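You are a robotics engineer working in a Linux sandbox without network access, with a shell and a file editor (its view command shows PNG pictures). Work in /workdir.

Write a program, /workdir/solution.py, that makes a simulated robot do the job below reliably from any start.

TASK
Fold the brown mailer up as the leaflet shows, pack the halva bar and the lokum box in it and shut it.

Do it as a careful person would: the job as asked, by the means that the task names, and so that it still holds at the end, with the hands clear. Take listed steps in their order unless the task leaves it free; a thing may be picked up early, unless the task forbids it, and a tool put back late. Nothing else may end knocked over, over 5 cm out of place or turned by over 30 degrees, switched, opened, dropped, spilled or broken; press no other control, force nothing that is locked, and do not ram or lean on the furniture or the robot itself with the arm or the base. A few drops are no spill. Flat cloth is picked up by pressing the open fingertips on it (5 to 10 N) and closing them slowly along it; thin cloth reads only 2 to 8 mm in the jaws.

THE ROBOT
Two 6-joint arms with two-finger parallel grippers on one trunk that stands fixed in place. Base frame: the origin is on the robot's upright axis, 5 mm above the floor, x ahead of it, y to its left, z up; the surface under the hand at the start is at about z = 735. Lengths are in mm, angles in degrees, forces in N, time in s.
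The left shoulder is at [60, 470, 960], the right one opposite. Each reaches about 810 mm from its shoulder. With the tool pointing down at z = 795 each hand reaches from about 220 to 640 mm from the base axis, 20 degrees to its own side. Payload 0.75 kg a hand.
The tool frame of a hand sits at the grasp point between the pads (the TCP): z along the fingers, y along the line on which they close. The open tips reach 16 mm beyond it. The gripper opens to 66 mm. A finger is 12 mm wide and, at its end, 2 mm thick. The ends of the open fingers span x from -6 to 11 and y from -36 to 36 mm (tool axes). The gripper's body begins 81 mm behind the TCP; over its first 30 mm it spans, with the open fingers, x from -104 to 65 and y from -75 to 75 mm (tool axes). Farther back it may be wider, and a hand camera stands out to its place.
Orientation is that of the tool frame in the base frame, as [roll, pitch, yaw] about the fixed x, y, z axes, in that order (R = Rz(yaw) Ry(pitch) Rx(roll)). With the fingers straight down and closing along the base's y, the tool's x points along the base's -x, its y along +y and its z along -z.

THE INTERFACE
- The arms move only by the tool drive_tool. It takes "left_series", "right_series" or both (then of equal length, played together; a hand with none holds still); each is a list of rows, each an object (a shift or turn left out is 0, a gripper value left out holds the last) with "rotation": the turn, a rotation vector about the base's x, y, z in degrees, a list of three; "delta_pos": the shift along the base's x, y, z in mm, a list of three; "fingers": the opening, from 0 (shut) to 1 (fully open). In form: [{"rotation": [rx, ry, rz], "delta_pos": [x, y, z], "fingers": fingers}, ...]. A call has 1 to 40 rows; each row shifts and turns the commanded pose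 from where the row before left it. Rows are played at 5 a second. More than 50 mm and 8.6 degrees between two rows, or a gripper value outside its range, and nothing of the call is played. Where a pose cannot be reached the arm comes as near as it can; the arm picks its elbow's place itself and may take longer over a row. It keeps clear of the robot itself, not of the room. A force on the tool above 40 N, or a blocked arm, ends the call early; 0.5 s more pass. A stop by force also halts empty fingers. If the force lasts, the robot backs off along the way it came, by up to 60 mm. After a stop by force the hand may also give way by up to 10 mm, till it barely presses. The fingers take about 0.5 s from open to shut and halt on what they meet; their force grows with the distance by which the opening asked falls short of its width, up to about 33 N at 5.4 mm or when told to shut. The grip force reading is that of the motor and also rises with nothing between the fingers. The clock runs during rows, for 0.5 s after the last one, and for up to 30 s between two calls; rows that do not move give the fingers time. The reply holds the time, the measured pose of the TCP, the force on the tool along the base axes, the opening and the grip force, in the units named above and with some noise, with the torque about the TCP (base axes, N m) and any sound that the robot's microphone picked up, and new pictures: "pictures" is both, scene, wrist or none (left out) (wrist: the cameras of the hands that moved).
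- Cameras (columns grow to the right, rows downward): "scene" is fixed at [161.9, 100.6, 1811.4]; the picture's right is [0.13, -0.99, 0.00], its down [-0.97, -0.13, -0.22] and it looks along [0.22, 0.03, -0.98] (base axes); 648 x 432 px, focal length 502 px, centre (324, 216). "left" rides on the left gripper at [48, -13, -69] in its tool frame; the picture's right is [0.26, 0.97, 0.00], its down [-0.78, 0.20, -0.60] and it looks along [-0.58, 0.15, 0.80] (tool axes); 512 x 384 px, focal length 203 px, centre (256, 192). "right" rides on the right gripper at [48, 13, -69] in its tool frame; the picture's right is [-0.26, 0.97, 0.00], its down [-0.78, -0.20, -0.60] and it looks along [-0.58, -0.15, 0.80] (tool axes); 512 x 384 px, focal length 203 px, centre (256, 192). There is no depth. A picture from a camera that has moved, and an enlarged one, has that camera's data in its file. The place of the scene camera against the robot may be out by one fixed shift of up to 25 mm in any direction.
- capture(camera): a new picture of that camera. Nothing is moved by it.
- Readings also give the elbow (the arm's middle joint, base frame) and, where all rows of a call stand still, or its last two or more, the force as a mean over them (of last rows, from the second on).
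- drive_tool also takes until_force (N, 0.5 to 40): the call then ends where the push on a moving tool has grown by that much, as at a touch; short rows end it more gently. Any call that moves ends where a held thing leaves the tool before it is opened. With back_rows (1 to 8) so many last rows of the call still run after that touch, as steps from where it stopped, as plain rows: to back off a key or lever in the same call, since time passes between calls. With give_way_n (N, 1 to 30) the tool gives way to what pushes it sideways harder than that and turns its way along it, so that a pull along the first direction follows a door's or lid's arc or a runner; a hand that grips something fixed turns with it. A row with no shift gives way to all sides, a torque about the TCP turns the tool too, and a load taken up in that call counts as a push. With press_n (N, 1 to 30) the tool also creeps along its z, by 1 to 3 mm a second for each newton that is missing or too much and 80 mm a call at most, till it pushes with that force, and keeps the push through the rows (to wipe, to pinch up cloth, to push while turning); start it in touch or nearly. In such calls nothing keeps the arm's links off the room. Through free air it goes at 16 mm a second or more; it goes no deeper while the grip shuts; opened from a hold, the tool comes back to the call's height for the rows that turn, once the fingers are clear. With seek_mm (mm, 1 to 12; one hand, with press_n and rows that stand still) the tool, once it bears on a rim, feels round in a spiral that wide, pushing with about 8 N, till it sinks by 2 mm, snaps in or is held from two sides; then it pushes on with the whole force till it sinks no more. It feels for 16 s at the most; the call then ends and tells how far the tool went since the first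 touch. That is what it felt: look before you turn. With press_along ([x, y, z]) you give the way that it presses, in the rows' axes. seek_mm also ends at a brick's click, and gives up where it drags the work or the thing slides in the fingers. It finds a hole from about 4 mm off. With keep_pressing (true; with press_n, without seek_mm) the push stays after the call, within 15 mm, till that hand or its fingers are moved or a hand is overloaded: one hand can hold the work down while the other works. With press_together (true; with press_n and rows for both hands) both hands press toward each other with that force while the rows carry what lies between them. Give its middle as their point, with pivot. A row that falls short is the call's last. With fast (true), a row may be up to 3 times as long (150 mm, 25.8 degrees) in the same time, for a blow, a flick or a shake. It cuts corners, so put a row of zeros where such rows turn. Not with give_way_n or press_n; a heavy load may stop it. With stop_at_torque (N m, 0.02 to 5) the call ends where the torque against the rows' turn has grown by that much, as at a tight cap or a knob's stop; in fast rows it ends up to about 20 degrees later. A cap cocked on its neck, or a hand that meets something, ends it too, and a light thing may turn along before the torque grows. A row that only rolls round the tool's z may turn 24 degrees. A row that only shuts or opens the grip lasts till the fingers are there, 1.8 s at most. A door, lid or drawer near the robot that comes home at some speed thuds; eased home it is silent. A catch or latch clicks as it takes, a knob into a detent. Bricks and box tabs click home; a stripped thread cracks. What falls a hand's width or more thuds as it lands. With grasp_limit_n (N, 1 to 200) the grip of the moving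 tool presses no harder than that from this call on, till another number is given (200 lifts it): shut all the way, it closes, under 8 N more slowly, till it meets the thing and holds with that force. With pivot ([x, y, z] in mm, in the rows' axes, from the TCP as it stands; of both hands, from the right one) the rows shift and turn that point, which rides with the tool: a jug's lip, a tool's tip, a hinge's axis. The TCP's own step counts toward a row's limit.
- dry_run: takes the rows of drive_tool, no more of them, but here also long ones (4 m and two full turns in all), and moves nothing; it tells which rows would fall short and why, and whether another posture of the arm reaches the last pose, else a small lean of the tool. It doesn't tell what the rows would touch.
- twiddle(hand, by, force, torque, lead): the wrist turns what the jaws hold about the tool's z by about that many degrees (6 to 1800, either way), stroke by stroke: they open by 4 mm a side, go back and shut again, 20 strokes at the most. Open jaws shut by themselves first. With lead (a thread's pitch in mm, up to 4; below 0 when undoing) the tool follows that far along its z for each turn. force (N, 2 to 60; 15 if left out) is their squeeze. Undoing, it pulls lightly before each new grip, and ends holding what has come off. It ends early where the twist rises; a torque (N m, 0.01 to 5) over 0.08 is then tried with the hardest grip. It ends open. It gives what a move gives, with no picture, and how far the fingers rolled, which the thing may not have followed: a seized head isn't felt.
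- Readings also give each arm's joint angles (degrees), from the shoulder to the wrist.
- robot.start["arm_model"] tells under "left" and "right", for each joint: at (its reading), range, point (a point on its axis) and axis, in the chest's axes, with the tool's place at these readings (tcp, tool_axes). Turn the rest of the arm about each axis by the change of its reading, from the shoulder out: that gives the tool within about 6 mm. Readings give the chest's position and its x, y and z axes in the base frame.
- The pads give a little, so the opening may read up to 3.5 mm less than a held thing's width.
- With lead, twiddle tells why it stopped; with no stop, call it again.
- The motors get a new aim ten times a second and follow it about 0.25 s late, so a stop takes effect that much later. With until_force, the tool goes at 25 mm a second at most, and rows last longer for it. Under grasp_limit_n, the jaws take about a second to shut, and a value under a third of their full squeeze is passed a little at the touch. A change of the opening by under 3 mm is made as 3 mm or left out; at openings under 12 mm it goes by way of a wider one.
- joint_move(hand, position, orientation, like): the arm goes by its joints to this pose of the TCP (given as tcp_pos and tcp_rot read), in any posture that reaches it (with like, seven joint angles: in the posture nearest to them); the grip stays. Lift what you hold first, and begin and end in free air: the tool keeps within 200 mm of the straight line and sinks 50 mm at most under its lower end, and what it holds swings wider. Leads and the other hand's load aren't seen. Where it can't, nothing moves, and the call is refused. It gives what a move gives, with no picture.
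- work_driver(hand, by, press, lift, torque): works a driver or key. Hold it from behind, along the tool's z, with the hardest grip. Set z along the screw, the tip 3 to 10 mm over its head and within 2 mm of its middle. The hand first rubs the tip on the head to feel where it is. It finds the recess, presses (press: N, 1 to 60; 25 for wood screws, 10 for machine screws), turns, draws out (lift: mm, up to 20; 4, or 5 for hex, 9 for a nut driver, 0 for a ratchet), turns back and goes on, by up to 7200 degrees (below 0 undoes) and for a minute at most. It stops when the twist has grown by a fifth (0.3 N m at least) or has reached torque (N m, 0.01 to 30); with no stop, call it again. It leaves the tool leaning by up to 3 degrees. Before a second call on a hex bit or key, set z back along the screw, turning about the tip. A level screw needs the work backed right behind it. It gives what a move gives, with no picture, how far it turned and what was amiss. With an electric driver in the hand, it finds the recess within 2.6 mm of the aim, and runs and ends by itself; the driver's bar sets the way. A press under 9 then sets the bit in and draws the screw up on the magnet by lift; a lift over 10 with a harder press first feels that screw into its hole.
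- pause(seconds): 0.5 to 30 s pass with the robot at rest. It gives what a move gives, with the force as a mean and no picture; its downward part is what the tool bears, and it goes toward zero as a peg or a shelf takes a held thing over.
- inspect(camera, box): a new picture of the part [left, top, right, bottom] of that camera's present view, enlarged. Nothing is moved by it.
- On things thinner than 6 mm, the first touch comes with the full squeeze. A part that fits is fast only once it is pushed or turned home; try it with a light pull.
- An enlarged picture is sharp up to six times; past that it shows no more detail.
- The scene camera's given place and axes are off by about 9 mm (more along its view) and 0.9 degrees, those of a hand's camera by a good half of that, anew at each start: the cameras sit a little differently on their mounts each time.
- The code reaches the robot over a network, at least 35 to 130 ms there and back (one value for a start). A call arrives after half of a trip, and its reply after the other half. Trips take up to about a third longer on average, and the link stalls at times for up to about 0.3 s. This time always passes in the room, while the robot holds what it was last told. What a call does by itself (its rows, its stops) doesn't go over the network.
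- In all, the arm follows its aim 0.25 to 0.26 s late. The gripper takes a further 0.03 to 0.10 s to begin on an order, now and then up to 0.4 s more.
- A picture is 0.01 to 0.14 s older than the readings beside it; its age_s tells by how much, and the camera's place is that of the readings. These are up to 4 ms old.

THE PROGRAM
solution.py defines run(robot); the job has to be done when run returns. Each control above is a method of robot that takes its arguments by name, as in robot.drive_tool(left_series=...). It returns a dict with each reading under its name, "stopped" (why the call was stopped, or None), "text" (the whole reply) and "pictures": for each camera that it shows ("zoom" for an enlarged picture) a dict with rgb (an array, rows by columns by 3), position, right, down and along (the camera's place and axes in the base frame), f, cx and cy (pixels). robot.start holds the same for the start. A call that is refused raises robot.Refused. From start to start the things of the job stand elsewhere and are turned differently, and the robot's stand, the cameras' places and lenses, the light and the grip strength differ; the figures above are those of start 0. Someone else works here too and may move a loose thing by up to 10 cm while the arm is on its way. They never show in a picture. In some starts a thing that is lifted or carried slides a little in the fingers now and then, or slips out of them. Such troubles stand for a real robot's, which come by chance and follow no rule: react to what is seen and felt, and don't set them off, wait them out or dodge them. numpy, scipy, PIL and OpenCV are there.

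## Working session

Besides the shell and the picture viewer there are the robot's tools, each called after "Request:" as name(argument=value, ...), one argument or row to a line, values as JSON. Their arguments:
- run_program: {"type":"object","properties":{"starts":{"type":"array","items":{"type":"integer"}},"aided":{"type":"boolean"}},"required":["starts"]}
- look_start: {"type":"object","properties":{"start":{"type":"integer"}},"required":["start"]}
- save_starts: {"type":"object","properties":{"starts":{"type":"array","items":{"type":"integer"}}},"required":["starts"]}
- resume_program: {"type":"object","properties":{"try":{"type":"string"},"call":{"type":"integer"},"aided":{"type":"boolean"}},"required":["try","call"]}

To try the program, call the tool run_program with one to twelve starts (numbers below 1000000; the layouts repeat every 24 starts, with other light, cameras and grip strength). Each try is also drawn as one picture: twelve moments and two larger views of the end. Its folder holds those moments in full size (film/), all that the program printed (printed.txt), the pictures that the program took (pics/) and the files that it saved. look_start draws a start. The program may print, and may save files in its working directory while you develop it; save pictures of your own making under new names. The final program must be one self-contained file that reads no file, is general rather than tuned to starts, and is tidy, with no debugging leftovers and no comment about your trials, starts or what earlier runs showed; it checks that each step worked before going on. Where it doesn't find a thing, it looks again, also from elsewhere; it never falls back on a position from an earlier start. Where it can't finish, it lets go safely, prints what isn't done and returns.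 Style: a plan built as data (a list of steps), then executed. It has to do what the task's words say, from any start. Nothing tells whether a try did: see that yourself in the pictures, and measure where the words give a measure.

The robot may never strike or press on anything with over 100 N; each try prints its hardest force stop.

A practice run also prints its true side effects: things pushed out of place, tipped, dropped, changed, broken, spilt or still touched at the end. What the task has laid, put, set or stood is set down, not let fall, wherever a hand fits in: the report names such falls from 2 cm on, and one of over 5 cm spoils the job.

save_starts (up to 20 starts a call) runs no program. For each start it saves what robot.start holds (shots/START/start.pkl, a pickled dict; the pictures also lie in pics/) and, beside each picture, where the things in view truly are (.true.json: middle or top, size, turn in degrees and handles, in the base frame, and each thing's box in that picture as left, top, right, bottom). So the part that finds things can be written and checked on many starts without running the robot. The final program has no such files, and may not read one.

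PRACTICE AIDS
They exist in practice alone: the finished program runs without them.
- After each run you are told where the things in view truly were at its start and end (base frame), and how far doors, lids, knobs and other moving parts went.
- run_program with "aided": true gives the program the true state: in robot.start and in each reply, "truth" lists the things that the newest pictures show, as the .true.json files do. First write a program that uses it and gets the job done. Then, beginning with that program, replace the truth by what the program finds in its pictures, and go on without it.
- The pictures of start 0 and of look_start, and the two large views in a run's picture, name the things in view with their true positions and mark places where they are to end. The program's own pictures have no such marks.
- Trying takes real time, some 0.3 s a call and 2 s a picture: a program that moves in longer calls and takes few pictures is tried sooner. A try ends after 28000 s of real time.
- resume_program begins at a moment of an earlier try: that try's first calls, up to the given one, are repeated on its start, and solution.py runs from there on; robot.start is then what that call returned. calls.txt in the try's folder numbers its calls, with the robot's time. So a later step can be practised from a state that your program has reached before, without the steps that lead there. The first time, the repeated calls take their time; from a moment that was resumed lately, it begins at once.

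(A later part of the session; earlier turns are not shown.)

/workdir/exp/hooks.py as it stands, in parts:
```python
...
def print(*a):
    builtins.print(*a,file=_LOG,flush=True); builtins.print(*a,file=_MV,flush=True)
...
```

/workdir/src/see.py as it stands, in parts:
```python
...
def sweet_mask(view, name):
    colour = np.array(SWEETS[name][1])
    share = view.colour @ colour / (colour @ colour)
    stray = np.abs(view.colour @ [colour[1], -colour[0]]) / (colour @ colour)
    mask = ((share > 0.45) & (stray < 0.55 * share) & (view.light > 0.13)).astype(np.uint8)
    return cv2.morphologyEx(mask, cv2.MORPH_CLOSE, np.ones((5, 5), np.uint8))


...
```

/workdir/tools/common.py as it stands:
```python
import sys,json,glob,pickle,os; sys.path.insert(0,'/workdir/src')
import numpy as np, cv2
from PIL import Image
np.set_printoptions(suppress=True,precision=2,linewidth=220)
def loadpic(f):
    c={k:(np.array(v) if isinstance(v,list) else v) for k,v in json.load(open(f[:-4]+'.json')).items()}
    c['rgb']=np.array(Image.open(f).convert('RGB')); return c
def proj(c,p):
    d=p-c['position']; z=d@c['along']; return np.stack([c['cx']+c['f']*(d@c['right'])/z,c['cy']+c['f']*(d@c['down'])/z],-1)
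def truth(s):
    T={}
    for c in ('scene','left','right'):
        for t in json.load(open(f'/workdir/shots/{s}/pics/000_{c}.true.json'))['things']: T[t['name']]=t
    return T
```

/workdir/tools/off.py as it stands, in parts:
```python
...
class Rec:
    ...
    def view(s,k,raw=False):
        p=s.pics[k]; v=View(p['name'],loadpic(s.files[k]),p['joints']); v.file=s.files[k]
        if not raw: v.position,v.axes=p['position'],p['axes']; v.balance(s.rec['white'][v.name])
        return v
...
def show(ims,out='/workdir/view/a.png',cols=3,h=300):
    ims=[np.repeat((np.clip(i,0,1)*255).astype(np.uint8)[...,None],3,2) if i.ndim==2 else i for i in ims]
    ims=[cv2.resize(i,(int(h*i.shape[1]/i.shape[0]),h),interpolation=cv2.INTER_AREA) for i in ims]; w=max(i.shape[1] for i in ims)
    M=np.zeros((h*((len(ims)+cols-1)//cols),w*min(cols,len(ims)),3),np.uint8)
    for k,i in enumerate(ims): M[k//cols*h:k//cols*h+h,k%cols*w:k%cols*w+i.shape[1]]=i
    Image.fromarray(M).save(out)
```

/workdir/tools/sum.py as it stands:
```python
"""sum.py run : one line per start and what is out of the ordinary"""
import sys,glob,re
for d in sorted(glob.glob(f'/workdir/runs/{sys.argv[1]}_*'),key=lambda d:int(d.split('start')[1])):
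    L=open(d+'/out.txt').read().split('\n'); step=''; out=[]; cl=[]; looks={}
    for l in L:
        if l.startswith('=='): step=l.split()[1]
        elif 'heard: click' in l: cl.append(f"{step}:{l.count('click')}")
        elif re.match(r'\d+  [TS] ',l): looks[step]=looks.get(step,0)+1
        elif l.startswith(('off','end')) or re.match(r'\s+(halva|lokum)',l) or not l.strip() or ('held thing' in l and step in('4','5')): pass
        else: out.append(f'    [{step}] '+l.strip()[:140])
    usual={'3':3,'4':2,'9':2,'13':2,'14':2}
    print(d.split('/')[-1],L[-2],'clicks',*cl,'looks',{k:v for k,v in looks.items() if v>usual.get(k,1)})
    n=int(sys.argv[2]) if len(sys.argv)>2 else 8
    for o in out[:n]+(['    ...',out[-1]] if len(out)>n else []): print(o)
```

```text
truly, at the end (base frame, mm): brown mailer middle [344.0, 45.0, 751.0], turned -102.0 degrees; halva bar middle [400.0, 346.0, 758.0], turned 107.0 degrees; brown mailer inside top [347.0, 44.0, 752.0], turned -102.0 degrees; lokum box middle [578.0, -242.0, 759.0], turned 160.0 degrees; brown mailer right inner wall middle [303.0, -147.0, 751.0], turned to 0.0 degrees (shut 90.0, open 0.0); brown mailer left inner wall middle [384.0, 237.0, 751.0], turned to 0.0 degrees (shut 90.0, open 0.0); brown mailer right wall top middle [310.0, -115.0, 751.0], turned to 0.0 degrees (shut 90.0, open 0.0); brown mailer left wall top middle [378.0, 204.0, 751.0], turned to 0.0 degrees (shut 90.0, open 0.0); brown mailer left front ear middle [283.0, 182.0, 751.0], turned to -0.0 degrees (shut 90.0, open 0.0); brown mailer right outer wall middle [317.0, -81.0, 751.0], turned to -0.0 degrees (shut 90.0, open 0.0); brown mailer right back ear middle [404.0, -92.0, 751.0], turned to 0.0 degrees (shut 90.0, open 0.0);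 brown mailer left outer wall middle [370.0, 171.0, 751.0], turned to -0.0 degrees (shut 90.0, open 0.0); brown mailer right lid wing middle [495.0, -100.0, 751.0], turned to 0.0 degrees (shut 90.0, open 0.0); brown mailer right front ear middle [232.0, -55.0, 751.0], turned to -0.0 degrees (shut 90.0, open 0.0); brown mailer left back ear middle [455.0, 145.0, 751.0], turned to 0.0 degrees (shut 90.0, open 0.0); brown mailer front wall middle [256.0, 63.0, 751.0], turned to 0.0 degrees (shut 90.0, open 0.0)
truly, parts that move: brown mailer left inner wall turns from 90 (shut) to 0 (open) degrees: 0 at the start, 0 to 0 on the way, 0 at the end; brown mailer left wall top turns from 90 (shut) to 0 (open) degrees: 0 at the start, 0 to 0 on the way, 0 at the end; brown mailer left outer wall turns from 90 (shut) to 0 (open) degrees: -0 at the start, -0 to -0 on the way, -0 at the end; brown mailer left front ear turns from 90 (shut) to 0 (open) degrees: -0 at the start, -0 to -0 on the way, -0 at the end; brown mailer left back ear turns from 90 (shut) to 0 (open) degrees: 0 at the start, 0 to 0 on the way, 0 at the end; brown mailer front wall turns from 90 (shut) to 0 (open) degrees: 0 at the start, 0 to 0 on the way, 0 at the end; brown mailer back wall turns from 90 (shut) to 0 (open) degrees: -0 at the start, -0 to -0 on the way, -0 at the end; brown mailer left lid wing turns from 90 (shut) to 0 (open) degrees: 0 at the start, 0 to 0 on the way, 0 at the end
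FAILED 1 make room beside the halva bar

start 107: the program ran to its end; ended at 946 s after 424 calls; force stops 3, the hardest at 53 N; side effects: none; picture: runs/091_start107/film.png
truly, at the start (base frame, mm): brown mailer middle [426.0, -46.0, 747.0], turned -116.0 degrees; halva bar middle [385.0, 363.0, 754.0], turned 59.0 degrees; brown mailer inside top [430.0, -48.0, 748.0], turned -116.0 degrees; lokum box middle [426.0, -339.0, 755.0], turned -10.0 degrees; brown mailer right back ear middle [452.0, -194.0, 747.0], turned to 0.0 degrees (shut 90.0, open 0.0); brown mailer right inner wall middle [340.0, -222.0, 747.0], turned to 0.0 degrees (shut 90.0, open 0.0); brown mailer right wall top middle [354.0, -192.0, 747.0], turned to 0.0 degrees (shut 90.0, open 0.0); brown mailer right lid wing middle [538.0, -223.0, 747.0], turned to 0.0 degrees (shut 90.0, open 0.0); brown mailer right outer wall middle [369.0, -162.0, 747.0], turned to -0.0 degrees (shut 90.0, open 0.0); brown mailer back wall middle [507.0, -86.0, 747.0], turned to -0.0 degrees (shut 90.0, open 0.0); brown mailer right front ear middle [294.0, -116.0, 747.0], turned to -0.0 degrees (shut 90.0, open 0.0); brown mailer lid middle [585.0, -124.0, 747.0], turned to -0.0 degrees (shut 90.0, open 0.0); brown mailer left front ear middle [400.0, 101.0, 747.0], turned to -0.0 degrees (shut 90.0, open 0.0); brown mailer tuck flap middle [661.0, -161.0, 747.0], turned to -0.0 degrees (shut 90.0, open 0.0); brown mailer front wall middle [346.0, -7.0, 747.0], turned to 0.0 degrees (shut 90.0, open 0.0); brown mailer left outer wall middle [483.0, 70.0, 747.0], turned to -0.0 degrees (shut 90.0, open 0.0)
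truly, at the end (base frame, mm): brown mailer middle [355.0, 2.0, 747.0], turned -89.0 degrees; halva bar middle [348.0, 2.0, 757.0], turned 91.0 degrees; brown mailer inside top [359.0, 2.0, 748.0], turned -89.0 degrees; lokum box middle [461.0, -426.0, 755.0], turned -89.0 degrees; brown mailer left lid wing middle [412.0, 113.0, 866.0], turned to 0.3 degrees (shut 90.0, open 0.0); brown mailer right lid wing middle [417.0, -107.0, 866.0], turned to 0.1 degrees (shut 90.0, open 0.0); brown mailer left wall top middle [353.0, 97.0, 808.0], turned to 83.4 degrees (shut 90.0, open 0.0); brown mailer right wall top middle [357.0, -94.0, 808.0], turned to 83.9 degrees (shut 90.0, open 0.0); brown mailer left outer wall middle [352.0, 100.0, 778.0], turned to 89.6 degrees (shut 90.0, open 0.0); brown mailer left front ear middle [320.0, 96.0, 776.0], turned to 89.5 degrees (shut 90.0, open 0.0); brown mailer left inner wall middle [353.0, 93.0, 779.0], turned to 95.9 degrees (shut 90.0, open 0.0); brown mailer right outer wall middle [357.0, -97.0, 778.0], turned to 89.6 degrees (shut 90.0, open 0.0); brown mailer right front ear middle [324.0, -94.0, 776.0], turned to 89.5 degrees (shut 90.0, open 0.0); brown mailer right inner wall middle [357.0, -90.0, 779.0], turned to 95.4 degrees (shut 90.0, open 0.0); brown mailer tuck flap middle [418.0, 3.0, 950.0], turned to -3.7 degrees (shut 90.0, open 0.0); brown mailer lid middle [415.0, 3.0, 865.0], turned to -0.4 degrees (shut 90.0, open 0.0)
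truly, parts that move: brown mailer right back ear turns from 90 (shut) to 0 (open) degrees: 0 at the start, 0 to 134.7 on the way, 89.5 at the end; brown mailer right inner wall turns from 90 (shut) to 0 (open) degrees: 0 at the start, -0.6 to 108.8 on the way, 95.4 at the end; brown mailer right wall top turns from 90 (shut) to 0 (open) degrees: 0 at the start, -1.1 to 99.5 on the way, 83.9 at the end; brown mailer right lid wing turns from 90 (shut) to 0 (open) degrees: 0 at the start, 0 to 0.1 on the way, 0.1 at the end; brown mailer right outer wall turns from 90 (shut) to 0 (open) degrees: -0 at the start, -0.1 to 90.4 on the way, 89.6 at the end; brown mailer back wall turns from 90 (shut) to 0 (open) degrees: -0 at the start, -0.1 to 126.7 on the way, 89.7 at the end; brown mailer right front ear turns from 90 (shut) to 0 (open) degrees: -0 at the start, -20.5 to 146.3 on the way, 89.5 at the end; brown mailer lid turns from 90 (shut) to 0 (open) degrees: -0 at the start, -2.7 to 7.1 on the way, -0.4 at the end
FAILED 15 pack the halva bar

start 111: the program ran to its end; ended at 1009 s after 449 calls; force stops 0; side effects: none; picture: runs/091_start111/film.png
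truly, at the start (base frame, mm): brown mailer middle [338.0, -48.0, 737.0], turned -58.0 degrees; halva bar middle [470.0, 269.0, 745.0], turned -81.0 degrees; brown mailer inside top [341.0, -46.0, 739.0], turned -58.0 degrees; lokum box middle [457.0, -362.0, 745.0], turned -35.0 degrees; brown mailer left back ear middle [348.0, 101.0, 737.0], turned to 0.0 degrees (shut 90.0, open 0.0); brown mailer right front ear middle [327.0, -198.0, 737.0], turned to -0.0 degrees (shut 90.0, open 0.0); brown mailer right outer wall middle [406.0, -158.0, 737.0], turned to -0.0 degrees (shut 90.0, open 0.0); brown mailer right wall top middle [424.0, -186.0, 737.0], turned to 0.0 degrees (shut 90.0, open 0.0); brown mailer left outer wall middle [269.0, 61.0, 737.0], turned to -0.0 degrees (shut 90.0, open 0.0); brown mailer right inner wall middle [441.0, -215.0, 737.0], turned to 0.0 degrees (shut 90.0, open 0.0); brown mailer left wall top middle [251.0, 90.0, 737.0], turned to 0.0 degrees (shut 90.0, open 0.0); brown mailer left inner wall middle [234.0, 118.0, 737.0], turned to 0.0 degrees (shut 90.0, open 0.0); brown mailer left lid wing middle [431.0, 139.0, 737.0], turned to 0.0 degrees (shut 90.0, open 0.0); brown mailer back wall middle [414.0, -1.0, 737.0], turned to -0.0 degrees (shut 90.0, open 0.0); brown mailer front wall middle [262.0, -95.0, 737.0], turned to 0.0 degrees (shut 90.0, open 0.0); brown mailer right back ear middle [477.0, -104.0, 737.0], turned to 0.0 degrees (shut 90.0, open 0.0)
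truly, at the end (base frame, mm): brown mailer middle [353.0, -37.0, 737.0], turned -92.0 degrees; brown mailer right wall top middle [349.0, -132.0, 799.0], turned to 82.7 degrees (shut 90.0, open 0.0); brown mailer left wall top middle [356.0, 58.0, 799.0], turned to 84.2 degrees (shut 90.0, open 0.0); brown mailer right outer wall middle [349.0, -135.0, 768.0], turned to 89.6 degrees (shut 90.0, open 0.0); brown mailer right inner wall middle [350.0, -128.0, 769.0], turned to 96.6 degrees (shut 90.0, open 0.0); brown mailer left outer wall middle [356.0, 62.0, 768.0], turned to 89.6 degrees (shut 90.0, open 0.0); brown mailer left front ear middle [323.0, 59.0, 767.0], turned to 89.5 degrees (shut 90.0, open 0.0); brown mailer right front ear middle [316.0, -131.0, 767.0], turned to 89.5 degrees (shut 90.0, open 0.0); brown mailer right lid wing middle [350.0, -122.0, 773.0], turned to 95.9 degrees (shut 90.0, open 0.0); brown mailer left inner wall middle [356.0, 54.0, 769.0], turned to 95.1 degrees (shut 90.0, open 0.0); brown mailer left lid wing middle [356.0, 50.0, 773.0], turned to 90.6 degrees (shut 90.0, open 0.0); brown mailer lid middle [353.0, -37.0, 796.0], turned to 91.5 degrees (shut 90.0, open 0.0); brown mailer front wall middle [293.0, -35.0, 767.0], turned to 89.3 degrees (shut 90.0, open 0.0); brown mailer tuck flap middle [297.0, -35.0, 766.0], turned to 88.1 degrees (shut 90.0, open 0.0); brown mailer back wall middle [411.0, -39.0, 768.0], turned to 90.8 degrees (shut 90.0, open 0.0)
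truly, parts that move: brown mailer left back ear turns from 90 (shut) to 0 (open) degrees: 0 at the start, 0 to 144 on the way, 89.5 at the end; brown mailer right front ear turns from 90 (shut) to 0 (open) degrees: -0 at the start, -21.1 to 147.8 on the way, 89.5 at the end; brown mailer right outer wall turns from 90 (shut) to 0 (open) degrees: -0 at the start, -0 to 90.4 on the way, 89.6 at the end; brown mailer right wall top turns from 90 (shut) to 0 (open) degrees: 0 at the start, 0 to 99.4 on the way, 82.7 at the end; brown mailer left outer wall turns from 90 (shut) to 0 (open) degrees: -0 at the start, -0.2 to 90.4 on the way, 89.6 at the end; brown mailer right inner wall turns from 90 (shut) to 0 (open) degrees: 0 at the start, 0 to 108.4 on the way, 96.6 at the end; brown mailer left wall top turns from 90 (shut) to 0 (open) degrees: 0 at the start, -0.4 to 99.2 on the way, 84.2 at the end; brown mailer left inner wall turns from 90 (shut) to 0 (open) degrees: 0 at the start, -0.2 to 106.9 on the way, 95.1 at the end

start 112: the program ran to its end; ended at 1050 s after 456 calls; force stops 0; side effects: none; picture: runs/091_start112/film.png
truly, at the start (base frame, mm): brown mailer middle [343.0, 0.0, 750.0], turned -90.0 degrees; halva bar middle [316.0, 361.0, 757.0], turned -101.0 degrees; brown mailer inside top [347.0, 0.0, 751.0], turned -90.0 degrees; lokum box middle [516.0, -288.0, 758.0], turned -17.0 degrees; brown mailer right inner wall middle [344.0, -196.0, 750.0], turned to 0.0 degrees (shut 90.0, open 0.0); brown mailer right wall top middle [343.0, -162.0, 750.0], turned to 0.0 degrees (shut 90.0, open 0.0); brown mailer right outer wall middle [343.0, -129.0, 750.0], turned to -0.0 degrees (shut 90.0, open 0.0);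 brown mailer right back ear middle [431.0, -120.0, 750.0], turned to 0.0 degrees (shut 90.0, open 0.0); brown mailer left inner wall middle [342.0, 197.0, 750.0], turned to 0.0 degrees (shut 90.0, open 0.0); brown mailer left wall top middle [342.0, 163.0, 750.0], turned to 0.0 degrees (shut 90.0, open 0.0); brown mailer left outer wall middle [342.0, 129.0, 750.0], turned to -0.0 degrees (shut 90.0, open 0.0); brown mailer left back ear middle [430.0, 122.0, 750.0], turned to 0.0 degrees (shut 90.0, open 0.0); brown mailer right front ear middle [255.0, -121.0, 750.0], turned to -0.0 degrees (shut 90.0, open 0.0); brown mailer right lid wing middle [522.0, -108.0, 750.0], turned to 0.0 degrees (shut 90.0, open 0.0); brown mailer left front ear middle [254.0, 121.0, 750.0], turned to -0.0 degrees (shut 90.0, open 0.0); brown mailer back wall middle [432.0, 1.0, 750.0], turned to -0.0 degrees (shut 90.0, open 0.0)
truly, at the end (base frame, mm): brown mailer middle [365.0, -35.0, 750.0], turned -93.0 degrees; brown mailer right wall top middle [359.0, -130.0, 811.0], turned to 85.7 degrees (shut 90.0, open 0.0); brown mailer left wall top middle [370.0, 60.0, 811.0], turned to 85.8 degrees (shut 90.0, open 0.0); brown mailer right outer wall middle [359.0, -133.0, 781.0], turned to 89.6 degrees (shut 90.0, open 0.0); brown mailer left front ear middle [337.0, 62.0, 779.0], turned to 89.5 degrees (shut 90.0, open 0.0); brown mailer left outer wall middle [370.0, 64.0, 781.0], turned to 89.6 degrees (shut 90.0, open 0.0); brown mailer right inner wall middle [360.0, -126.0, 781.0], turned to 93.6 degrees (shut 90.0, open 0.0); brown mailer left inner wall middle [370.0, 57.0, 781.0], turned to 93.5 degrees (shut 90.0, open 0.0); brown mailer left lid wing middle [370.0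, 51.0, 786.0], turned to 91.9 degrees (shut 90.0, open 0.0); brown mailer right lid wing middle [361.0, -120.0, 786.0], turned to 94.1 degrees (shut 90.0, open 0.0); brown mailer lid middle [365.0, -35.0, 808.0], turned to 91.5 degrees (shut 90.0, open 0.0); brown mailer front wall middle [305.0, -31.0, 780.0], turned to 89.3 degrees (shut 90.0, open 0.0); brown mailer tuck flap middle [309.0, -31.0, 779.0], turned to 88.0 degrees (shut 90.0, open 0.0); brown mailer back wall middle [423.0, -38.0, 780.0], turned to 90.8 degrees (shut 90.0, open 0.0)
truly, parts that move: brown mailer right inner wall turns from 90 (shut) to 0 (open) degrees: 0 at the start, 0 to 106.7 on the way, 93.6 at the end; brown mailer right wall top turns from 90 (shut) to 0 (open) degrees: 0 at the start, 0 to 98.9 on the way, 85.7 at the end; brown mailer right outer wall turns from 90 (shut) to 0 (open) degrees: -0 at the start, -0 to 90.4 on the way, 89.6 at the end; brown mailer right back ear turns from 90 (shut) to 0 (open) degrees: 0 at the start, -0.1 to 143.9 on the way, 89.5 at the end; brown mailer left inner wall turns from 90 (shut) to 0 (open) degrees: 0 at the start, -0.8 to 106.5 on the way, 93.5 at the end; brown mailer left wall top turns from 90 (shut) to 0 (open) degrees: 0 at the start, -1.6 to 99.2 on the way, 85.8 at the end; brown mailer left outer wall turns from 90 (shut) to 0 (open) degrees: -0 at the start, -0.3 to 90.5 on the way, 89.6 at the end; brown mailer left back ear turns from 90 (shut) to 0 (open) degrees: 0 at the start, -0.2 to 144.1 on the way, 89.5 at the end

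start 113: the program ran to its end; ended at 1055 s after 462 calls; force stops 0; side effects: none; picture: runs/091_start113/film.png
truly, at the start (base frame, mm): brown mailer middle [323.0, 16.0, 732.0], turned -105.0 degrees; halva bar middle [497.0, 270.0, 740.0], turned 141.0 degrees; brown mailer inside top [327.0, 15.0, 734.0], turned -105.0 degrees; lokum box middle [364.0, -400.0, 740.0], turned 40.0 degrees; brown mailer left outer wall middle [356.0, 141.0, 732.0], turned to -0.0 degrees (shut 90.0, open 0.0); brown mailer left wall top middle [365.0, 174.0, 732.0], turned to 0.0 degrees (shut 90.0, open 0.0); brown mailer left front ear middle [269.0, 156.0, 732.0], turned to -0.0 degrees (shut 90.0, open 0.0); brown mailer left inner wall middle [373.0, 206.0, 732.0], turned to 0.0 degrees (shut 90.0, open 0.0); brown mailer left back ear middle [439.0, 111.0, 732.0], turned to 0.0 degrees (shut 90.0, open 0.0); brown mailer right back ear middle [378.0, -123.0, 732.0], turned to 0.0 degrees (shut 90.0, open 0.0); brown mailer right lid wing middle [468.0, -135.0, 732.0], turned to 0.0 degrees (shut 90.0, open 0.0); brown mailer front wall middle [237.0, 39.0, 732.0], turned to 0.0 degrees (shut 90.0, open 0.0); brown mailer right inner wall middle [273.0, -173.0, 732.0], turned to 0.0 degrees (shut 90.0, open 0.0); brown mailer back wall middle [410.0, -7.0, 732.0], turned to -0.0 degrees (shut 90.0, open 0.0); brown mailer right wall top middle [282.0, -141.0, 732.0], turned to 0.0 degrees (shut 90.0, open 0.0); brown mailer right outer wall middle [290.0, -108.0, 732.0], turned to -0.0 degrees (shut 90.0, open 0.0)
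truly, at the end (base frame, mm): brown mailer right wall top middle [360.0, -126.0, 794.0], turned to 83.5 degrees (shut 90.0, open 0.0); brown mailer left wall top middle [371.0, 64.0, 794.0], turned to 83.5 degrees (shut 90.0, open 0.0); brown mailer right outer wall middle [360.0, -130.0, 763.0], turned to 89.6 degrees (shut 90.0, open 0.0); brown mailer right inner wall middle [361.0, -123.0, 764.0], turned to 95.8 degrees (shut 90.0, open 0.0); brown mailer right lid wing middle [361.0, -118.0, 769.0], turned to 91.4 degrees (shut 90.0, open 0.0); brown mailer left outer wall middle [371.0, 67.0, 763.0], turned to 89.6 degrees (shut 90.0, open 0.0); brown mailer left inner wall middle [371.0, 60.0, 764.0], turned to 95.8 degrees (shut 90.0, open 0.0); brown mailer left lid wing middle [371.0, 55.0, 769.0], turned to 91.8 degrees (shut 90.0, open 0.0); brown mailer lid middle [366.0, -31.0, 791.0], turned to 91.5 degrees (shut 90.0, open 0.0); brown mailer front wall middle [307.0, -28.0, 763.0], turned to 89.3 degrees (shut 90.0, open 0.0); brown mailer tuck flap middle [310.0, -28.0, 762.0], turned to 88.0 degrees (shut 90.0, open 0.0); brown mailer back wall middle [424.0, -35.0, 763.0], turned to 90.8 degrees (shut 90.0, open 0.0)
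truly, parts that move: brown mailer left outer wall turns from 90 (shut) to 0 (open) degrees: -0 at the start, -0 to 90.4 on the way, 89.6 at the end; brown mailer left wall top turns from 90 (shut) to 0 (open) degrees: 0 at the start, -0.1 to 99.4 on the way, 83.5 at the end; brown mailer left front ear turns from 90 (shut) to 0 (open) degrees: -0 at the start, -23.9 to 147.8 on the way, 89.5 at the end; brown mailer left inner wall turns from 90 (shut) to 0 (open) degrees: 0 at the start, 0 to 109.3 on the way, 95.8 at the end; brown mailer left back ear turns from 90 (shut) to 0 (open) degrees: 0 at the start, -0.3 to 142.5 on the way, 89.5 at the end; brown mailer right back ear turns from 90 (shut) to 0 (open) degrees: 0 at the start, 0 to 145 on the way, 89.5 at the end; brown mailer right lid wing turns from 90 (shut) to 0 (open) degrees: 0 at the start, 0 to 153.6 on the way, 91.4 at the end; brown mailer front wall turns from 90 (shut) to 0 (open) degrees: 0 at the start, 0 to 146.6 on the way, 89.3 at the end

start 115: the program ran to its end; ended at 932 s after 413 calls; force stops 0; side effects: none; picture: runs/091_start115/film.png
truly, at the start (base frame, mm): brown mailer middle [362.0, 21.0, 746.0], turned -130.0 degrees; halva bar middle [398.0, 430.0, 753.0], turned 72.0 degrees; brown mailer inside top [366.0, 18.0, 747.0], turned -130.0 degrees; lokum box middle [414.0, -365.0, 754.0], turned -177.0 degrees; brown mailer right back ear middle [352.0, -129.0, 746.0], turned to 0.0 degrees (shut 90.0, open 0.0); brown mailer left front ear middle [373.0, 170.0, 746.0], turned to -0.0 degrees (shut 90.0, open 0.0); brown mailer right wall top middle [258.0, -104.0, 746.0], turned to 0.0 degrees (shut 90.0, open 0.0); brown mailer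 right outer wall middle [280.0, -78.0, 746.0], turned to -0.0 degrees (shut 90.0, open 0.0); brown mailer right inner wall middle [236.0, -129.0, 746.0], turned to 0.0 degrees (shut 90.0, open 0.0); brown mailer right lid wing middle [429.0, -178.0, 746.0], turned to 0.0 degrees (shut 90.0, open 0.0); brown mailer left outer wall middle [445.0, 120.0, 746.0], turned to -0.0 degrees (shut 90.0, open 0.0); brown mailer left wall top middle [467.0, 146.0, 746.0], turned to 0.0 degrees (shut 90.0, open 0.0); brown mailer left inner wall middle [489.0, 171.0, 746.0], turned to 0.0 degrees (shut 90.0, open 0.0); brown mailer front wall middle [294.0, 78.0, 746.0], turned to 0.0 degrees (shut 90.0, open 0.0); brown mailer back wall middle [431.0, -37.0, 746.0], turned to -0.0 degrees (shut 90.0, open 0.0); brown mailer right front ear middle [217.0, -15.0, 746.0], turned to -0.0 degrees (shut 90.0, open 0.0)
truly, at the end (base frame, mm): brown mailer middle [358.0, -37.0, 746.0], turned -93.0 degrees; brown mailer right wall top middle [353.0, -132.0, 808.0], turned to 82.3 degrees (shut 90.0, open 0.0); brown mailer left wall top middle [364.0, 59.0, 807.0], turned to 84.1 degrees (shut 90.0, open 0.0); brown mailer right outer wall middle [353.0, -135.0, 777.0], turned to 89.6 degrees (shut 90.0, open 0.0); brown mailer left outer wall middle [364.0, 62.0, 777.0], turned to 89.6 degrees (shut 90.0, open 0.0); brown mailer right inner wall middle [353.0, -128.0, 778.0], turned to 96.9 degrees (shut 90.0, open 0.0); brown mailer right front ear middle [320.0, -130.0, 775.0], turned to 89.5 degrees (shut 90.0, open 0.0); brown mailer left inner wall middle [364.0, 55.0, 778.0], turned to 95.2 degrees (shut 90.0, open 0.0); brown mailer right lid wing middle [354.0, -122.0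, 782.0], turned to 93.8 degrees (shut 90.0, open 0.0); brown mailer left lid wing middle [364.0, 50.0, 782.0], turned to 90.3 degrees (shut 90.0, open 0.0); brown mailer lid middle [359.0, -37.0, 805.0], turned to 91.5 degrees (shut 90.0, open 0.0); brown mailer front wall middle [299.0, -33.0, 776.0], turned to 89.3 degrees (shut 90.0, open 0.0); brown mailer tuck flap middle [302.0, -33.0, 775.0], turned to 88.0 degrees (shut 90.0, open 0.0); brown mailer back wall middle [417.0, -40.0, 777.0], turned to 90.8 degrees (shut 90.0, open 0.0)
truly, parts that move: brown mailer right back ear turns from 90 (shut) to 0 (open) degrees: 0 at the start, -0.7 to 143.7 on the way, 89.5 at the end; brown mailer left front ear turns from 90 (shut) to 0 (open) degrees: -0 at the start, -21.5 to 146.4 on the way, 89.5 at the end; brown mailer right wall top turns from 90 (shut) to 0 (open) degrees: 0 at the start, -1.1 to 99.6 on the way, 82.3 at the end; brown mailer right outer wall turns from 90 (shut) to 0 (open) degrees: -0 at the start, -0.1 to 90.4 on the way, 89.6 at the end; brown mailer right inner wall turns from 90 (shut) to 0 (open) degrees: 0 at the start, -0.4 to 109.3 on the way, 96.9 at the end; brown mailer right lid wing turns from 90 (shut) to 0 (open) degrees: 0 at the start, 0 to 158 on the way, 93.8 at the end; brown mailer left outer wall turns from 90 (shut) to 0 (open) degrees: -0 at the start, -0 to 90.4 on the way, 89.6 at the end; brown mailer left wall top turns from 90 (shut) to 0 (open) degrees: 0 at the start, 0 to 99.3 on the way, 84.1 at the end

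start 116: the program ran to its end; ended at 949 s after 407 calls; force stops 0; side effects: none; picture: runs/091_start116/film.png
truly, at the start (base frame, mm): brown mailer middle [313.0, 22.0, 736.0], turned -127.0 degrees; halva bar middle [425.0, 334.0, 743.0], turned -53.0 degrees; brown mailer inside top [316.0, 20.0, 737.0], turned -127.0 degrees; lokum box middle [284.0, -313.0, 744.0], turned -42.0 degrees; brown mailer left front ear middle [316.0, 172.0, 736.0], turned to -0.0 degrees (shut 90.0, open 0.0); brown mailer left wall top middle [412.0, 152.0, 736.0], turned to 0.0 degrees (shut 90.0, open 0.0); brown mailer left inner wall middle [432.0, 178.0, 736.0], turned to 0.0 degrees (shut 90.0, open 0.0); brown mailer left outer wall middle [391.0, 125.0, 736.0], turned to -0.0 degrees (shut 90.0, open 0.0); brown mailer left back ear middle [456.0, 65.0, 736.0], turned to 0.0 degrees (shut 90.0, open 0.0); brown mailer right back ear middle [309.0, -127.0, 736.0], turned to 0.0 degrees (shut 90.0, open 0.0); brown mailer front wall middle [242.0, 76.0, 736.0], turned to 0.0 degrees (shut 90.0, open 0.0); brown mailer right lid wing middle [388.0, -173.0, 736.0], turned to 0.0 degrees (shut 90.0, open 0.0); brown mailer right outer wall middle [235.0, -80.0, 736.0], turned to -0.0 degrees (shut 90.0, open 0.0); brown mailer right wall top middle [214.0, -107.0, 736.0], turned to 0.0 degrees (shut 90.0, open 0.0); brown mailer right inner wall middle [194.0, -134.0, 736.0], turned to 0.0 degrees (shut 90.0, open 0.0); brown mailer back wall middle [384.0, -32.0, 736.0], turned to -0.0 degrees (shut 90.0, open 0.0)
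truly, at the end (base frame, mm): brown mailer middle [367.0, -40.0, 736.0], turned -91.0 degrees; brown mailer left wall top middle [368.0, 56.0, 797.0], turned to 84.2 degrees (shut 90.0, open 0.0); brown mailer right wall top middle [366.0, -135.0, 797.0], turned to 82.4 degrees (shut 90.0, open 0.0); brown mailer left outer wall middle [368.0, 59.0, 767.0], turned to 89.6 degrees (shut 90.0, open 0.0); brown mailer left front ear middle [335.0, 56.0, 765.0], turned to 89.5 degrees (shut 90.0, open 0.0); brown mailer right outer wall middle [366.0, -138.0, 767.0], turned to 89.6 degrees (shut 90.0, open 0.0); brown mailer right front ear middle [333.0, -134.0, 765.0], turned to 89.5 degrees (shut 90.0, open 0.0); brown mailer left inner wall middle [368.0, 52.0, 768.0], turned to 95.1 degrees (shut 90.0, open 0.0); brown mailer left lid wing middle [369.0, 46.0, 772.0], turned to 92.5 degrees (shut 90.0, open 0.0); brown mailer right inner wall middle [366.0, -131.0, 768.0], turned to 96.8 degrees (shut 90.0, open 0.0); brown mailer right lid wing middle [367.0, -126.0, 772.0], turned to 90.3 degrees (shut 90.0, open 0.0); brown mailer lid middle [368.0, -40.0, 795.0], turned to 91.5 degrees (shut 90.0, open 0.0); brown mailer front wall middle [308.0, -39.0, 766.0], turned to 89.3 degrees (shut 90.0, open 0.0); brown mailer tuck flap middle [311.0, -39.0, 765.0], turned to 88.0 degrees (shut 90.0, open 0.0); brown mailer back wall middle [426.0, -40.0, 767.0], turned to 90.8 degrees (shut 90.0, open 0.0)
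truly, parts that move: brown mailer left front ear turns from 90 (shut) to 0 (open) degrees: -0 at the start, -20.4 to 149.3 on the way, 89.5 at the end; brown mailer left wall top turns from 90 (shut) to 0 (open) degrees: 0 at the start, 0 to 99.3 on the way, 84.2 at the end; brown mailer left inner wall turns from 90 (shut) to 0 (open) degrees: 0 at the start, 0 to 109.3 on the way, 95.1 at the end; brown mailer left outer wall turns from 90 (shut) to 0 (open) degrees: -0 at the start, -0 to 90.4 on the way, 89.6 at the end; brown mailer left back ear turns from 90 (shut) to 0 (open) degrees: 0 at the start, 0 to 144.8 on the way, 89.5 at the end; brown mailer right back ear turns from 90 (shut) to 0 (open) degrees: 0 at the start, 0 to 143.4 on the way, 89.5 at the end; brown mailer front wall turns from 90 (shut) to 0 (open) degrees: 0 at the start, 0 to 145.3 on the way, 89.3 at the end; brown mailer right lid wing turns from 90 (shut) to 0 (open) degrees: 0 at the start, 0 to 151.7 on the way, 90.3 at the end
```

```bash
cd /workdir && python3 tools/sum.py 091
```

```text
091_start96 end 456 1035.2 clicks 13:2 14:2 looks {'1': 2}
    [1] make room beside the halva bar: the halva bar has been moved
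091_start97 end 411 932.5 clicks 13:2 14:2 looks {}
    [20] SEEN [-0.3  0.4  0.  -0.1] lid=85(92)
091_start100 end 525 1165.4 clicks 13:2 14:2 looks {'4': 7, '20': 5}
    [4] ! 114 stopped in row 1 (left hand): the force on the tool passed its limit at 40 N (the readings are from after the stop); the commanded pos
    [4] lift the edge of the front wall: stopped in row 1 (left hand): the force on the tool passed its limit at 40 N (the readings are from after t
    [17] ! 439 left hand out of reach, approached as far as the arm can: row 30 (row 30: the arm is stretched; short by 3.0 mm and 0.0 degrees)
    [20] shut the lid: the jaws have not got the card
    [20] shut the lid: the jaws have not got the card
    [20] ! 518 left hand out of reach, approached as far as the arm can: row 29 (row 29: joint 2 at its end (1 is at the shoulder); short by 7.0 mm a
    [20] shut the lid: left hand out of reach, approached as far as the arm can: row 29 (row 29: joint 2 at its end (1 is at the shoulder); short by 
    [20] FAILED 20 shut the lid
091_start101 end 441 1022.5 clicks 13:2 14:2 looks {'20': 2}
091_start102 end 342 811.9 clicks 13:2 looks {'13': 6}
    [4] SEEN [ 3.6  0.9  0.  -0.4]
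    [13] SEEN [ 0.7 -0.3  0.  -0.1] LIn=4(96) LOu=64(90)
    [13] SEEN [ 0.7 -1.   0.   0.4] LIn=4(96)
    [13] ! 306 left hand out of reach, approached as far as the arm can: row 14 (row 14: joint 6 at its end (1 is at the shoulder); short by 3.0 mm a
    [13] ! 307 left hand out of reach, approached as far as the arm can: row 1 (row 1: joint 6 at its end (1 is at the shoulder); short by 3.0 mm and
    [13] ! 308 left hand out of reach, approached as far as the arm can: row 1 (row 1: joint 6 at its end (1 is at the shoulder); short by 6.0 mm and
    [13] lock the left inner wall: left hand out of reach, approached as far as the arm can: row 1 (row 1: joint 6 at its end (1 is at the shoulder);
    [13] SEEN [-0.3 -0.2  0.  -0.1] LIn=2(96) LOu=66(90)
    ...
    [13] FAILED 13 lock the left inner wall
091_start104 end 346 717.3 clicks looks {'1': 5}
    [1] make room beside the halva bar: the halva bar is nowhere to be seen
    [1] make room beside the halva bar: the halva bar is nowhere to be seen
    [1] make room beside the halva bar: the halva bar is nowhere to be seen
    [1] make room beside the halva bar: the halva bar is nowhere to be seen
    [1] make room beside the halva bar: the halva bar is nowhere to be seen
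    [1] FAILED 1 make room beside the halva bar
091_start107 end 424 945.8 clicks 13:2 14:2 looks {'3': 5, '14': 3, '15': 8}
    [15] pack the halva bar: the halva bar is not seen in the box
    [15] ! 361 stopped in row 3 (left hand): the force on the tool passed its limit at 52 N (the readings are from after the stop); the commanded pos
    [15] pack the halva bar: stopped in row 3 (left hand): the force on the tool passed its limit at 52 N (the readings are from after the stop); the
    [15] ! 371 right hand out of reach, approached as far as the arm can: row 19 (row 19: the arm would meet the other arm; short by 4.0 mm and 2.0 d
    [15] ! 372 right hand out of reach, approached as far as the arm can: row 1 (row 1: the arm would meet the other arm; short by 24.0 mm and 8.0 de
    [15] pack the halva bar: right hand out of reach, approached as far as the arm can: row 1 (row 1: the arm would meet the other arm; short by 24.0
    [15] ! 383 left hand out of reach, approached as far as the arm can: row 20 (row 20: the arm would meet the other arm; short by 5.0 mm and 3.0 de
    [15] pack the halva bar: left hand out of reach, approached as far as the arm can: row 20 (row 20: the arm would meet the other arm; short by 5.0
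    ...
    [15] FAILED 15 pack the halva bar
091_start111 end 449 1009.0 clicks 13:2 14:2 looks {'4': 3}
091_start112 end 456 1049.4 clicks 13:2 14:2 looks {'1': 2}
    [1] make room beside the halva bar: the halva bar has been moved
091_start113 end 462 1054.9 clicks 13:2 14:2 looks {'2': 2}
    [2] make room beside the lokum box: the lokum box has been moved
091_start115 end 413 932.1 clicks 13:2 14:2 looks {}
091_start116 end 407 948.3 clicks 13:2 14:2 looks {}
```

```bash
cd /workdir; sed -n '/== 13/,$p' runs/091_start102/out.txt | cut -c1-170 | head -20; cd tools; python3 - <<'E'
from off import *
for r in ('091_start102','091_start107','091_start100','091_start101'):
    R=Rec(r); print(r,[(i,l['step']) for i,l in enumerate(R.looks) if l['step']>=13])
R=Rec('091_start104'); print([(k,p['name'],p['step']) for k,p in R.pics.items()][12:40])
R=Rec('091_start107'); print([(k,p['name'],p['n']) for k,p in R.pics.items() if p['step']==15][:10])
E
```

```text
== 13 lock the left inner wall (call 254, 641.9 s)
264  T  [363 -45 732 -91]  back=81
   ! 276 heard: click, click
295  T  [363 -44 732 -92]  back=87 LfEa=90 LbEa=90 LOu=90 LTo=83 LIn=96
      SEEN [ 0.7 -0.3  0.  -0.1] LIn=4(96) LOu=64(90)
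305  T  [363 -44 732 -92]  
      SEEN [ 0.7 -1.   0.   0.4] LIn=4(96)
   ! 306 left hand out of reach, approached as far as the arm can: row 14 (row 14: joint 6 at its end (1 is at the shoulder); short by 3.0 mm and 3.0 degrees)
   ! 307 left hand out of reach, approached as far as the arm can: row 1 (row 1: joint 6 at its end (1 is at the shoulder); short by 3.0 mm and 3.0 degrees)
   ! 308 left hand out of reach, approached as far as the arm can: row 1 (row 1: joint 6 at its end (1 is at the shoulder); short by 6.0 mm and 6.0 degrees)
lock the left inner wall: left hand out of reach, approached as far as the arm can: row 1 (row 1: joint 6 at its end (1 is at the shoulder); short by 6.0 mm and 6.0 degre
319  T  [364 -44 732 -92]  
      SEEN [-0.3 -0.2  0.  -0.1] LIn=2(96) LOu=66(90)
328  T  [364 -43 732 -92]  
      SEEN [-0.2  0.3  0.   0.6] LIn=2(96)
   ! 329 left hand out of reach, approached as far as the arm can: row 14 (row 14: joint 6 at its end (1 is at the shoulder); short by 3.0 mm and 3.0 degrees)
   ! 330 left hand out of reach, approached as far as the arm can: row 1 (row 1: joint 6 at its end (1 is at the shoulder); short by 3.0 mm and 3.0 degrees)
   ! 331 left hand out of reach, approached as far as the arm can: row 1 (row 1: joint 6 at its end (1 is at the shoulder); short by 5.0 mm and 6.0 degrees)
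lock the left inner wall: left hand out of reach, approached as far as the arm can: row 1 (row 1: joint 6 at its end (1 is at the shoulder); short by 5.0 mm and 6.0 degre
342  T  [365 -41 732 -92]  
091_start102 [(16, 13), (17, 13), (18, 13), (19, 13), (20, 13), (21, 13)]
091_start107 [(19, 13), (20, 13), (21, 14), (22, 14), (23, 14), (24, 15), (25, 15), (26, 15), (27, 15), (28, 15), (29, 15), (30, 15), (31, 15)]
091_start100 [(22, 13), (23, 13), (24, 14), (25, 14), (26, 15), (27, 16), (28, 17), (29, 18), (30, 19), (31, 20), (32, 20), (33, 20), (34, 20), (35, 20)]
091_start101 [(16, 13), (17, 13), (18, 14), (19, 14), (20, 15), (21, 16), (22, 17), (23, 18), (24, 19), (25, 20), (26, 20)]
[(14, 'right', 0), (15, 'scene', 0), (16, 'left', 0), (17, 'right', 0), (18, 'scene', 1), (19, 'left', 1), (20, 'left', 1), (21, 'left', 1), (22, 'left', 1), (23, 'left', 1), (24, 'left', 1), (25, 'left', 1), (26, 'left', 1), (27, 'left', 1), (28, 'left', 1), (29, 'left', 1), (30, 'left', 1), (31, 'left', 1), (32, 'left', 1), (33, 'left', 1), (34, 'left', 1), (35, 'left', 1), (36, 'left', 1), (37, 'left', 1), (38, 'right', 1), (39, 'right', 1), (40, 'right', 1), (41, 'right', 1)]
[(98, 'left', 332), (99, 'left', 335), (100, 'left', 346), (101, 'scene', 352), (102, 'left', 353), (103, 'right', 354), (104, 'left', 356), (105, 'scene', 358), (106, 'left', 360), (107, 'scene', 366)]
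```

```bash
cd /workdir/tools; python3 - <<'E'
from off import *
ims=[]
for r,ks in (('091_start104',(19,21)),('091_start107',(98,100))):
    R=Rec(r); print(R.rec['white'])
    for k in ks:
        v=R.view(k); ims+=[v.rgb,sweet_mask(v,'halva bar').astype(float)]
show(ims,cols=4,h=300)
E
```

```text
{'scene': array([  0.07,   0.13, 133.33]), 'left': array([  0.05,   0.09, 159.72]), 'right': array([  0.02,   0.1 , 168.06])}
{'scene': array([  0.02,   0.1 , 136.11]), 'left': array([ -0.03,   0.07, 173.61]), 'right': array([  0.03,   0.07, 177.78])}
```

View /workdir/view/a.png

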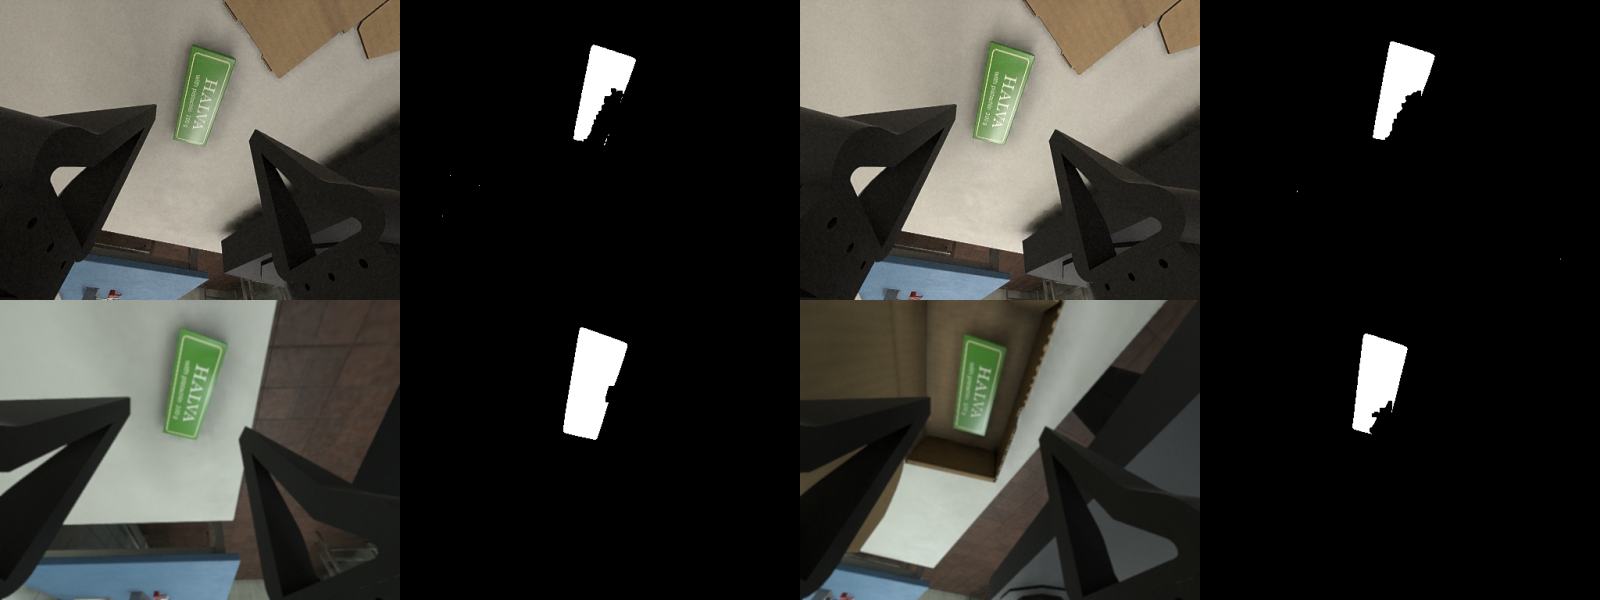

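```bash
cd /workdir; awk '$1>=346 && $1<=372' runs/091_start107/moves.txt | cut -c1-150; echo; sed -n '/== 19/,$p' runs/091_start100/moves.txt | cut -c1-170 | head -32; echo; sed -n '/== 20/,$p' runs/091_start101/moves.txt | cut -c1-170 | head -14
```

```text
347 l [-190.8  -35.3  143.6] e[-0.8 -0.3 -6.4] F[6.3 5.8 0.2] w66.0
348 l [-192.7  -34.3  140.2] e[-1.9  1.  -3.3] F[0.2 1.1 2. ] w66.0
349 r [257.3 -21.2 177. ] e[ 1.1 -0.5 -3.9] F[ 3.5 -5.7 -1.6] w65.6
350 l [-216.   -41.1  233.8] e[ 1.2 -0.7 -3.1] F[ 0.6  0.4 -4.8] w66.0
351 l [-256.9  -15.5  184.6] e[-1.3 -0.5  1.1] F[2.1 0.3 2.6] w66.0
351
352
354  T  [353   0 747 -89]  RbEa=90 RIn=95
354
355 l [-346.8   31.4  103.2] e[2.5 1.2 2.7] F[0.2 0.9 3.4] w66.0
357 l [-258.3  -16.5  180. ] e[-2.7 -1.5 -3.5] F[3.1 6.3 0.9] w66.0
358
359 l [ 18.2   9.8 137.3] e[ 6.  15.9 36.8] F[ 6.9  5.7 24.8] w64.8
361 l [ 20.1  10.  139.1] e[0. 0. 0.] F[-12.9  -8.5  -1.4] w66.0
362 l [ 19.8   9.6 139.4] e[-0.3 -0.4  0.3] F[-6.2 -3.5 -3.7] w66.0
363 r [259.6 -21.3 176.2] e[-0.2  0.2 -0.7] F[ 0.2 -0.7  2. ] w65.6
364 l [ 15.7   4.6 252.7] e[ 3.3  2.7 13.8] F[-13.6  -7.8  -5.2] w66.0
365 l [-256.   -14.5  180.1] e[-0.4  0.4 -3.4] F[ 3.6  6.2 -0.3] w66.0
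365
366
368  T  [353   0 747 -89]  front=89 back=90?
368
369 l [ 17.8   6.7 137.5] e[ 5.3 14.7 37. ] F[ 6.4  5.4 25.2] w64.8
372 r [ 76.6 -13.7  92.5] e[0. 0. 0.] F[12.  -7.7  2.3] w65.6

== 19 fold the flap (call 474, 1050.4 s)
476 r [110.4  64.  211.8] e[0.4 2.6 3.4] F[ 3.5 -6.7  2.7] w38.9
477 r [ 95.8  60.9 209.2] e[-0.2 -0.5  0.8] F[ 3.6 -6.3  3.2] w35.9
478 r [ 66.4  60.4 208.8] e[ 0.4 -1.   0.4] F[ 5.2 -6.1  2.5] w31.6
479 clamp right (33,) 1.9 33.2
480 r [ 65.6 -48.6  92. ] e[-0.4  2.1 -1.3] F[ 4.2 -2.4  5.7] w1.9
482 r [ 66.4 -49.2 137.8] e[ 0.4 -0.2 -2.5] F[-1.8  5.4 -1.3] w1.9
484 r [200.8 -50.6 179.1] e[ 0.8 -1.6 -1.2] F[ 0.8 -0.5 -6.6] w19.7
485 r [256.6 -16.3 182.6] e[-0.4  0.5 -0.9] F[ 0.8 -6.2 -0.7] w65.9
485
486
488  T  [365 -32 751 -95]  
track time 1.2
== 20 shut the lid (call 488, 1091.7 s)
489 l [ 39.2 -66.3  55.6] e[ 4.2 -6.5  3.6] F[-1.1 -1.8  3.9] w35.6
490 l [ 34.8 -57.7  40. ] e[-0.2  1.9  2. ] F[2.9 0.4 3.9] w29.4
491 l [ 33.7 -58.5  36.7] e[-1.3  1.1 -1.3] F[-6.6 -4.8  2.5] w29.4
492 clamp left (33,) 0.0 23.9
shut the lid: the jaws have not got the card
493 l [ 32.4 -57.9  33. ] e[-0.9  0.7 -2.3] F[ 2.7 -0.5  3.1] w0.0
495 r [256.1 -18.8 181.3] e[ 0.1  0.6 -1.2] F[ 3.5 -7.6 -0.2] w65.9
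496 l [ 12.6 -53.8 124.8] e[-2.6  5.2 -6.5] F[ 0.5 -0.3 -5.2] w20.0
497 l [-252.5  -61.2  186.5] e[-1.3 -2.1  3. ] F[ 2.8  7.5 -0.3] w65.9
497
498
500  T  [409 -30 751 -89]  
       halva bar [397 -27 761 -90   0]
       lokum box [395 -33 780  91   0]
track time 1.5
500
500
501

== 20 shut the lid (call 414, 954.2 s)
415 l [ -1.4 -18.1 171.2] e[-1.4 -0.   1.7] F[1.3 1.2 3.7] w66.0 r [-0.1 82.8 51.6] e[-0.1 -1.1  1.8] F[ 2.4 -3.5  2.5] w0.0
416 l [ -0.2 -17.  155.4] e[-0.2  1.1 -0.1] F[1.4 1.1 3.3] w66.0 r [ 1.3 70.5 42.2] e[ 1.3  0.5 -5.8] F[-6.2 10.  -6. ] w0.0
417 r [ 0.8 69.7 48.1] e[ 0.8 -0.3  0.1] F[-4.8  9.4 -6.7] w0.0
418 l [  1.8 -22.5  92.6] e[ 1.8 -6.  -1.1] F[ -7.2 -10.5   3.8] w66.0 r [-0.1 66.4 49.6] e[-0.1 -1.6  1.6] F[-1.7  6.3 -5.2] w0.0
419 l [  4.  -21.5  81.7] e[ 4.  -0.2  7.6] F[3.7 0.8 3.8] w64.2 r [-0.8 67.6 50.8] e[-0.8 -0.4  2.8] F[-3.3  4.7 -3.5] w0.0
420 l [ -1.  -31.6  76.1] e[-1.   0.4 -2.1] F[-7.1 -5.6  5.4] w66.0 r [-1.6 74.8 54.8] e[-1.6  0.8  6.8] F[  4.7 -10.1   3.9] w0.0
421 l [ -2.2 -31.2  68.4] e[-2.2  2.6  0.7] F[-9.1 -7.3 13.7] w64.9
423 l [ -3.1 -31.8 144.7] e[-3.1  1.9 -6.1] F[ 0.2  1.1 -5.3] w66.0 r [  0.8  99.8 128.8] e[ 0.8 -0.2 -1.2] F[ 0.  -1.5 -5.6] w0.0
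424 l [-248.4  -31.5  189.8] e[ 5.8 -2.   6.3] F[ 3.3  6.7 -0.2] w66.0 r [255.4 -14.3 189.1] e[-0.2  0.8  5.6] F[-2.7  6.7 -1. ] w65.9
424
425
427  T  [355 -36 743 -91]  
       halva bar [348 -34 754 -92   0]
```

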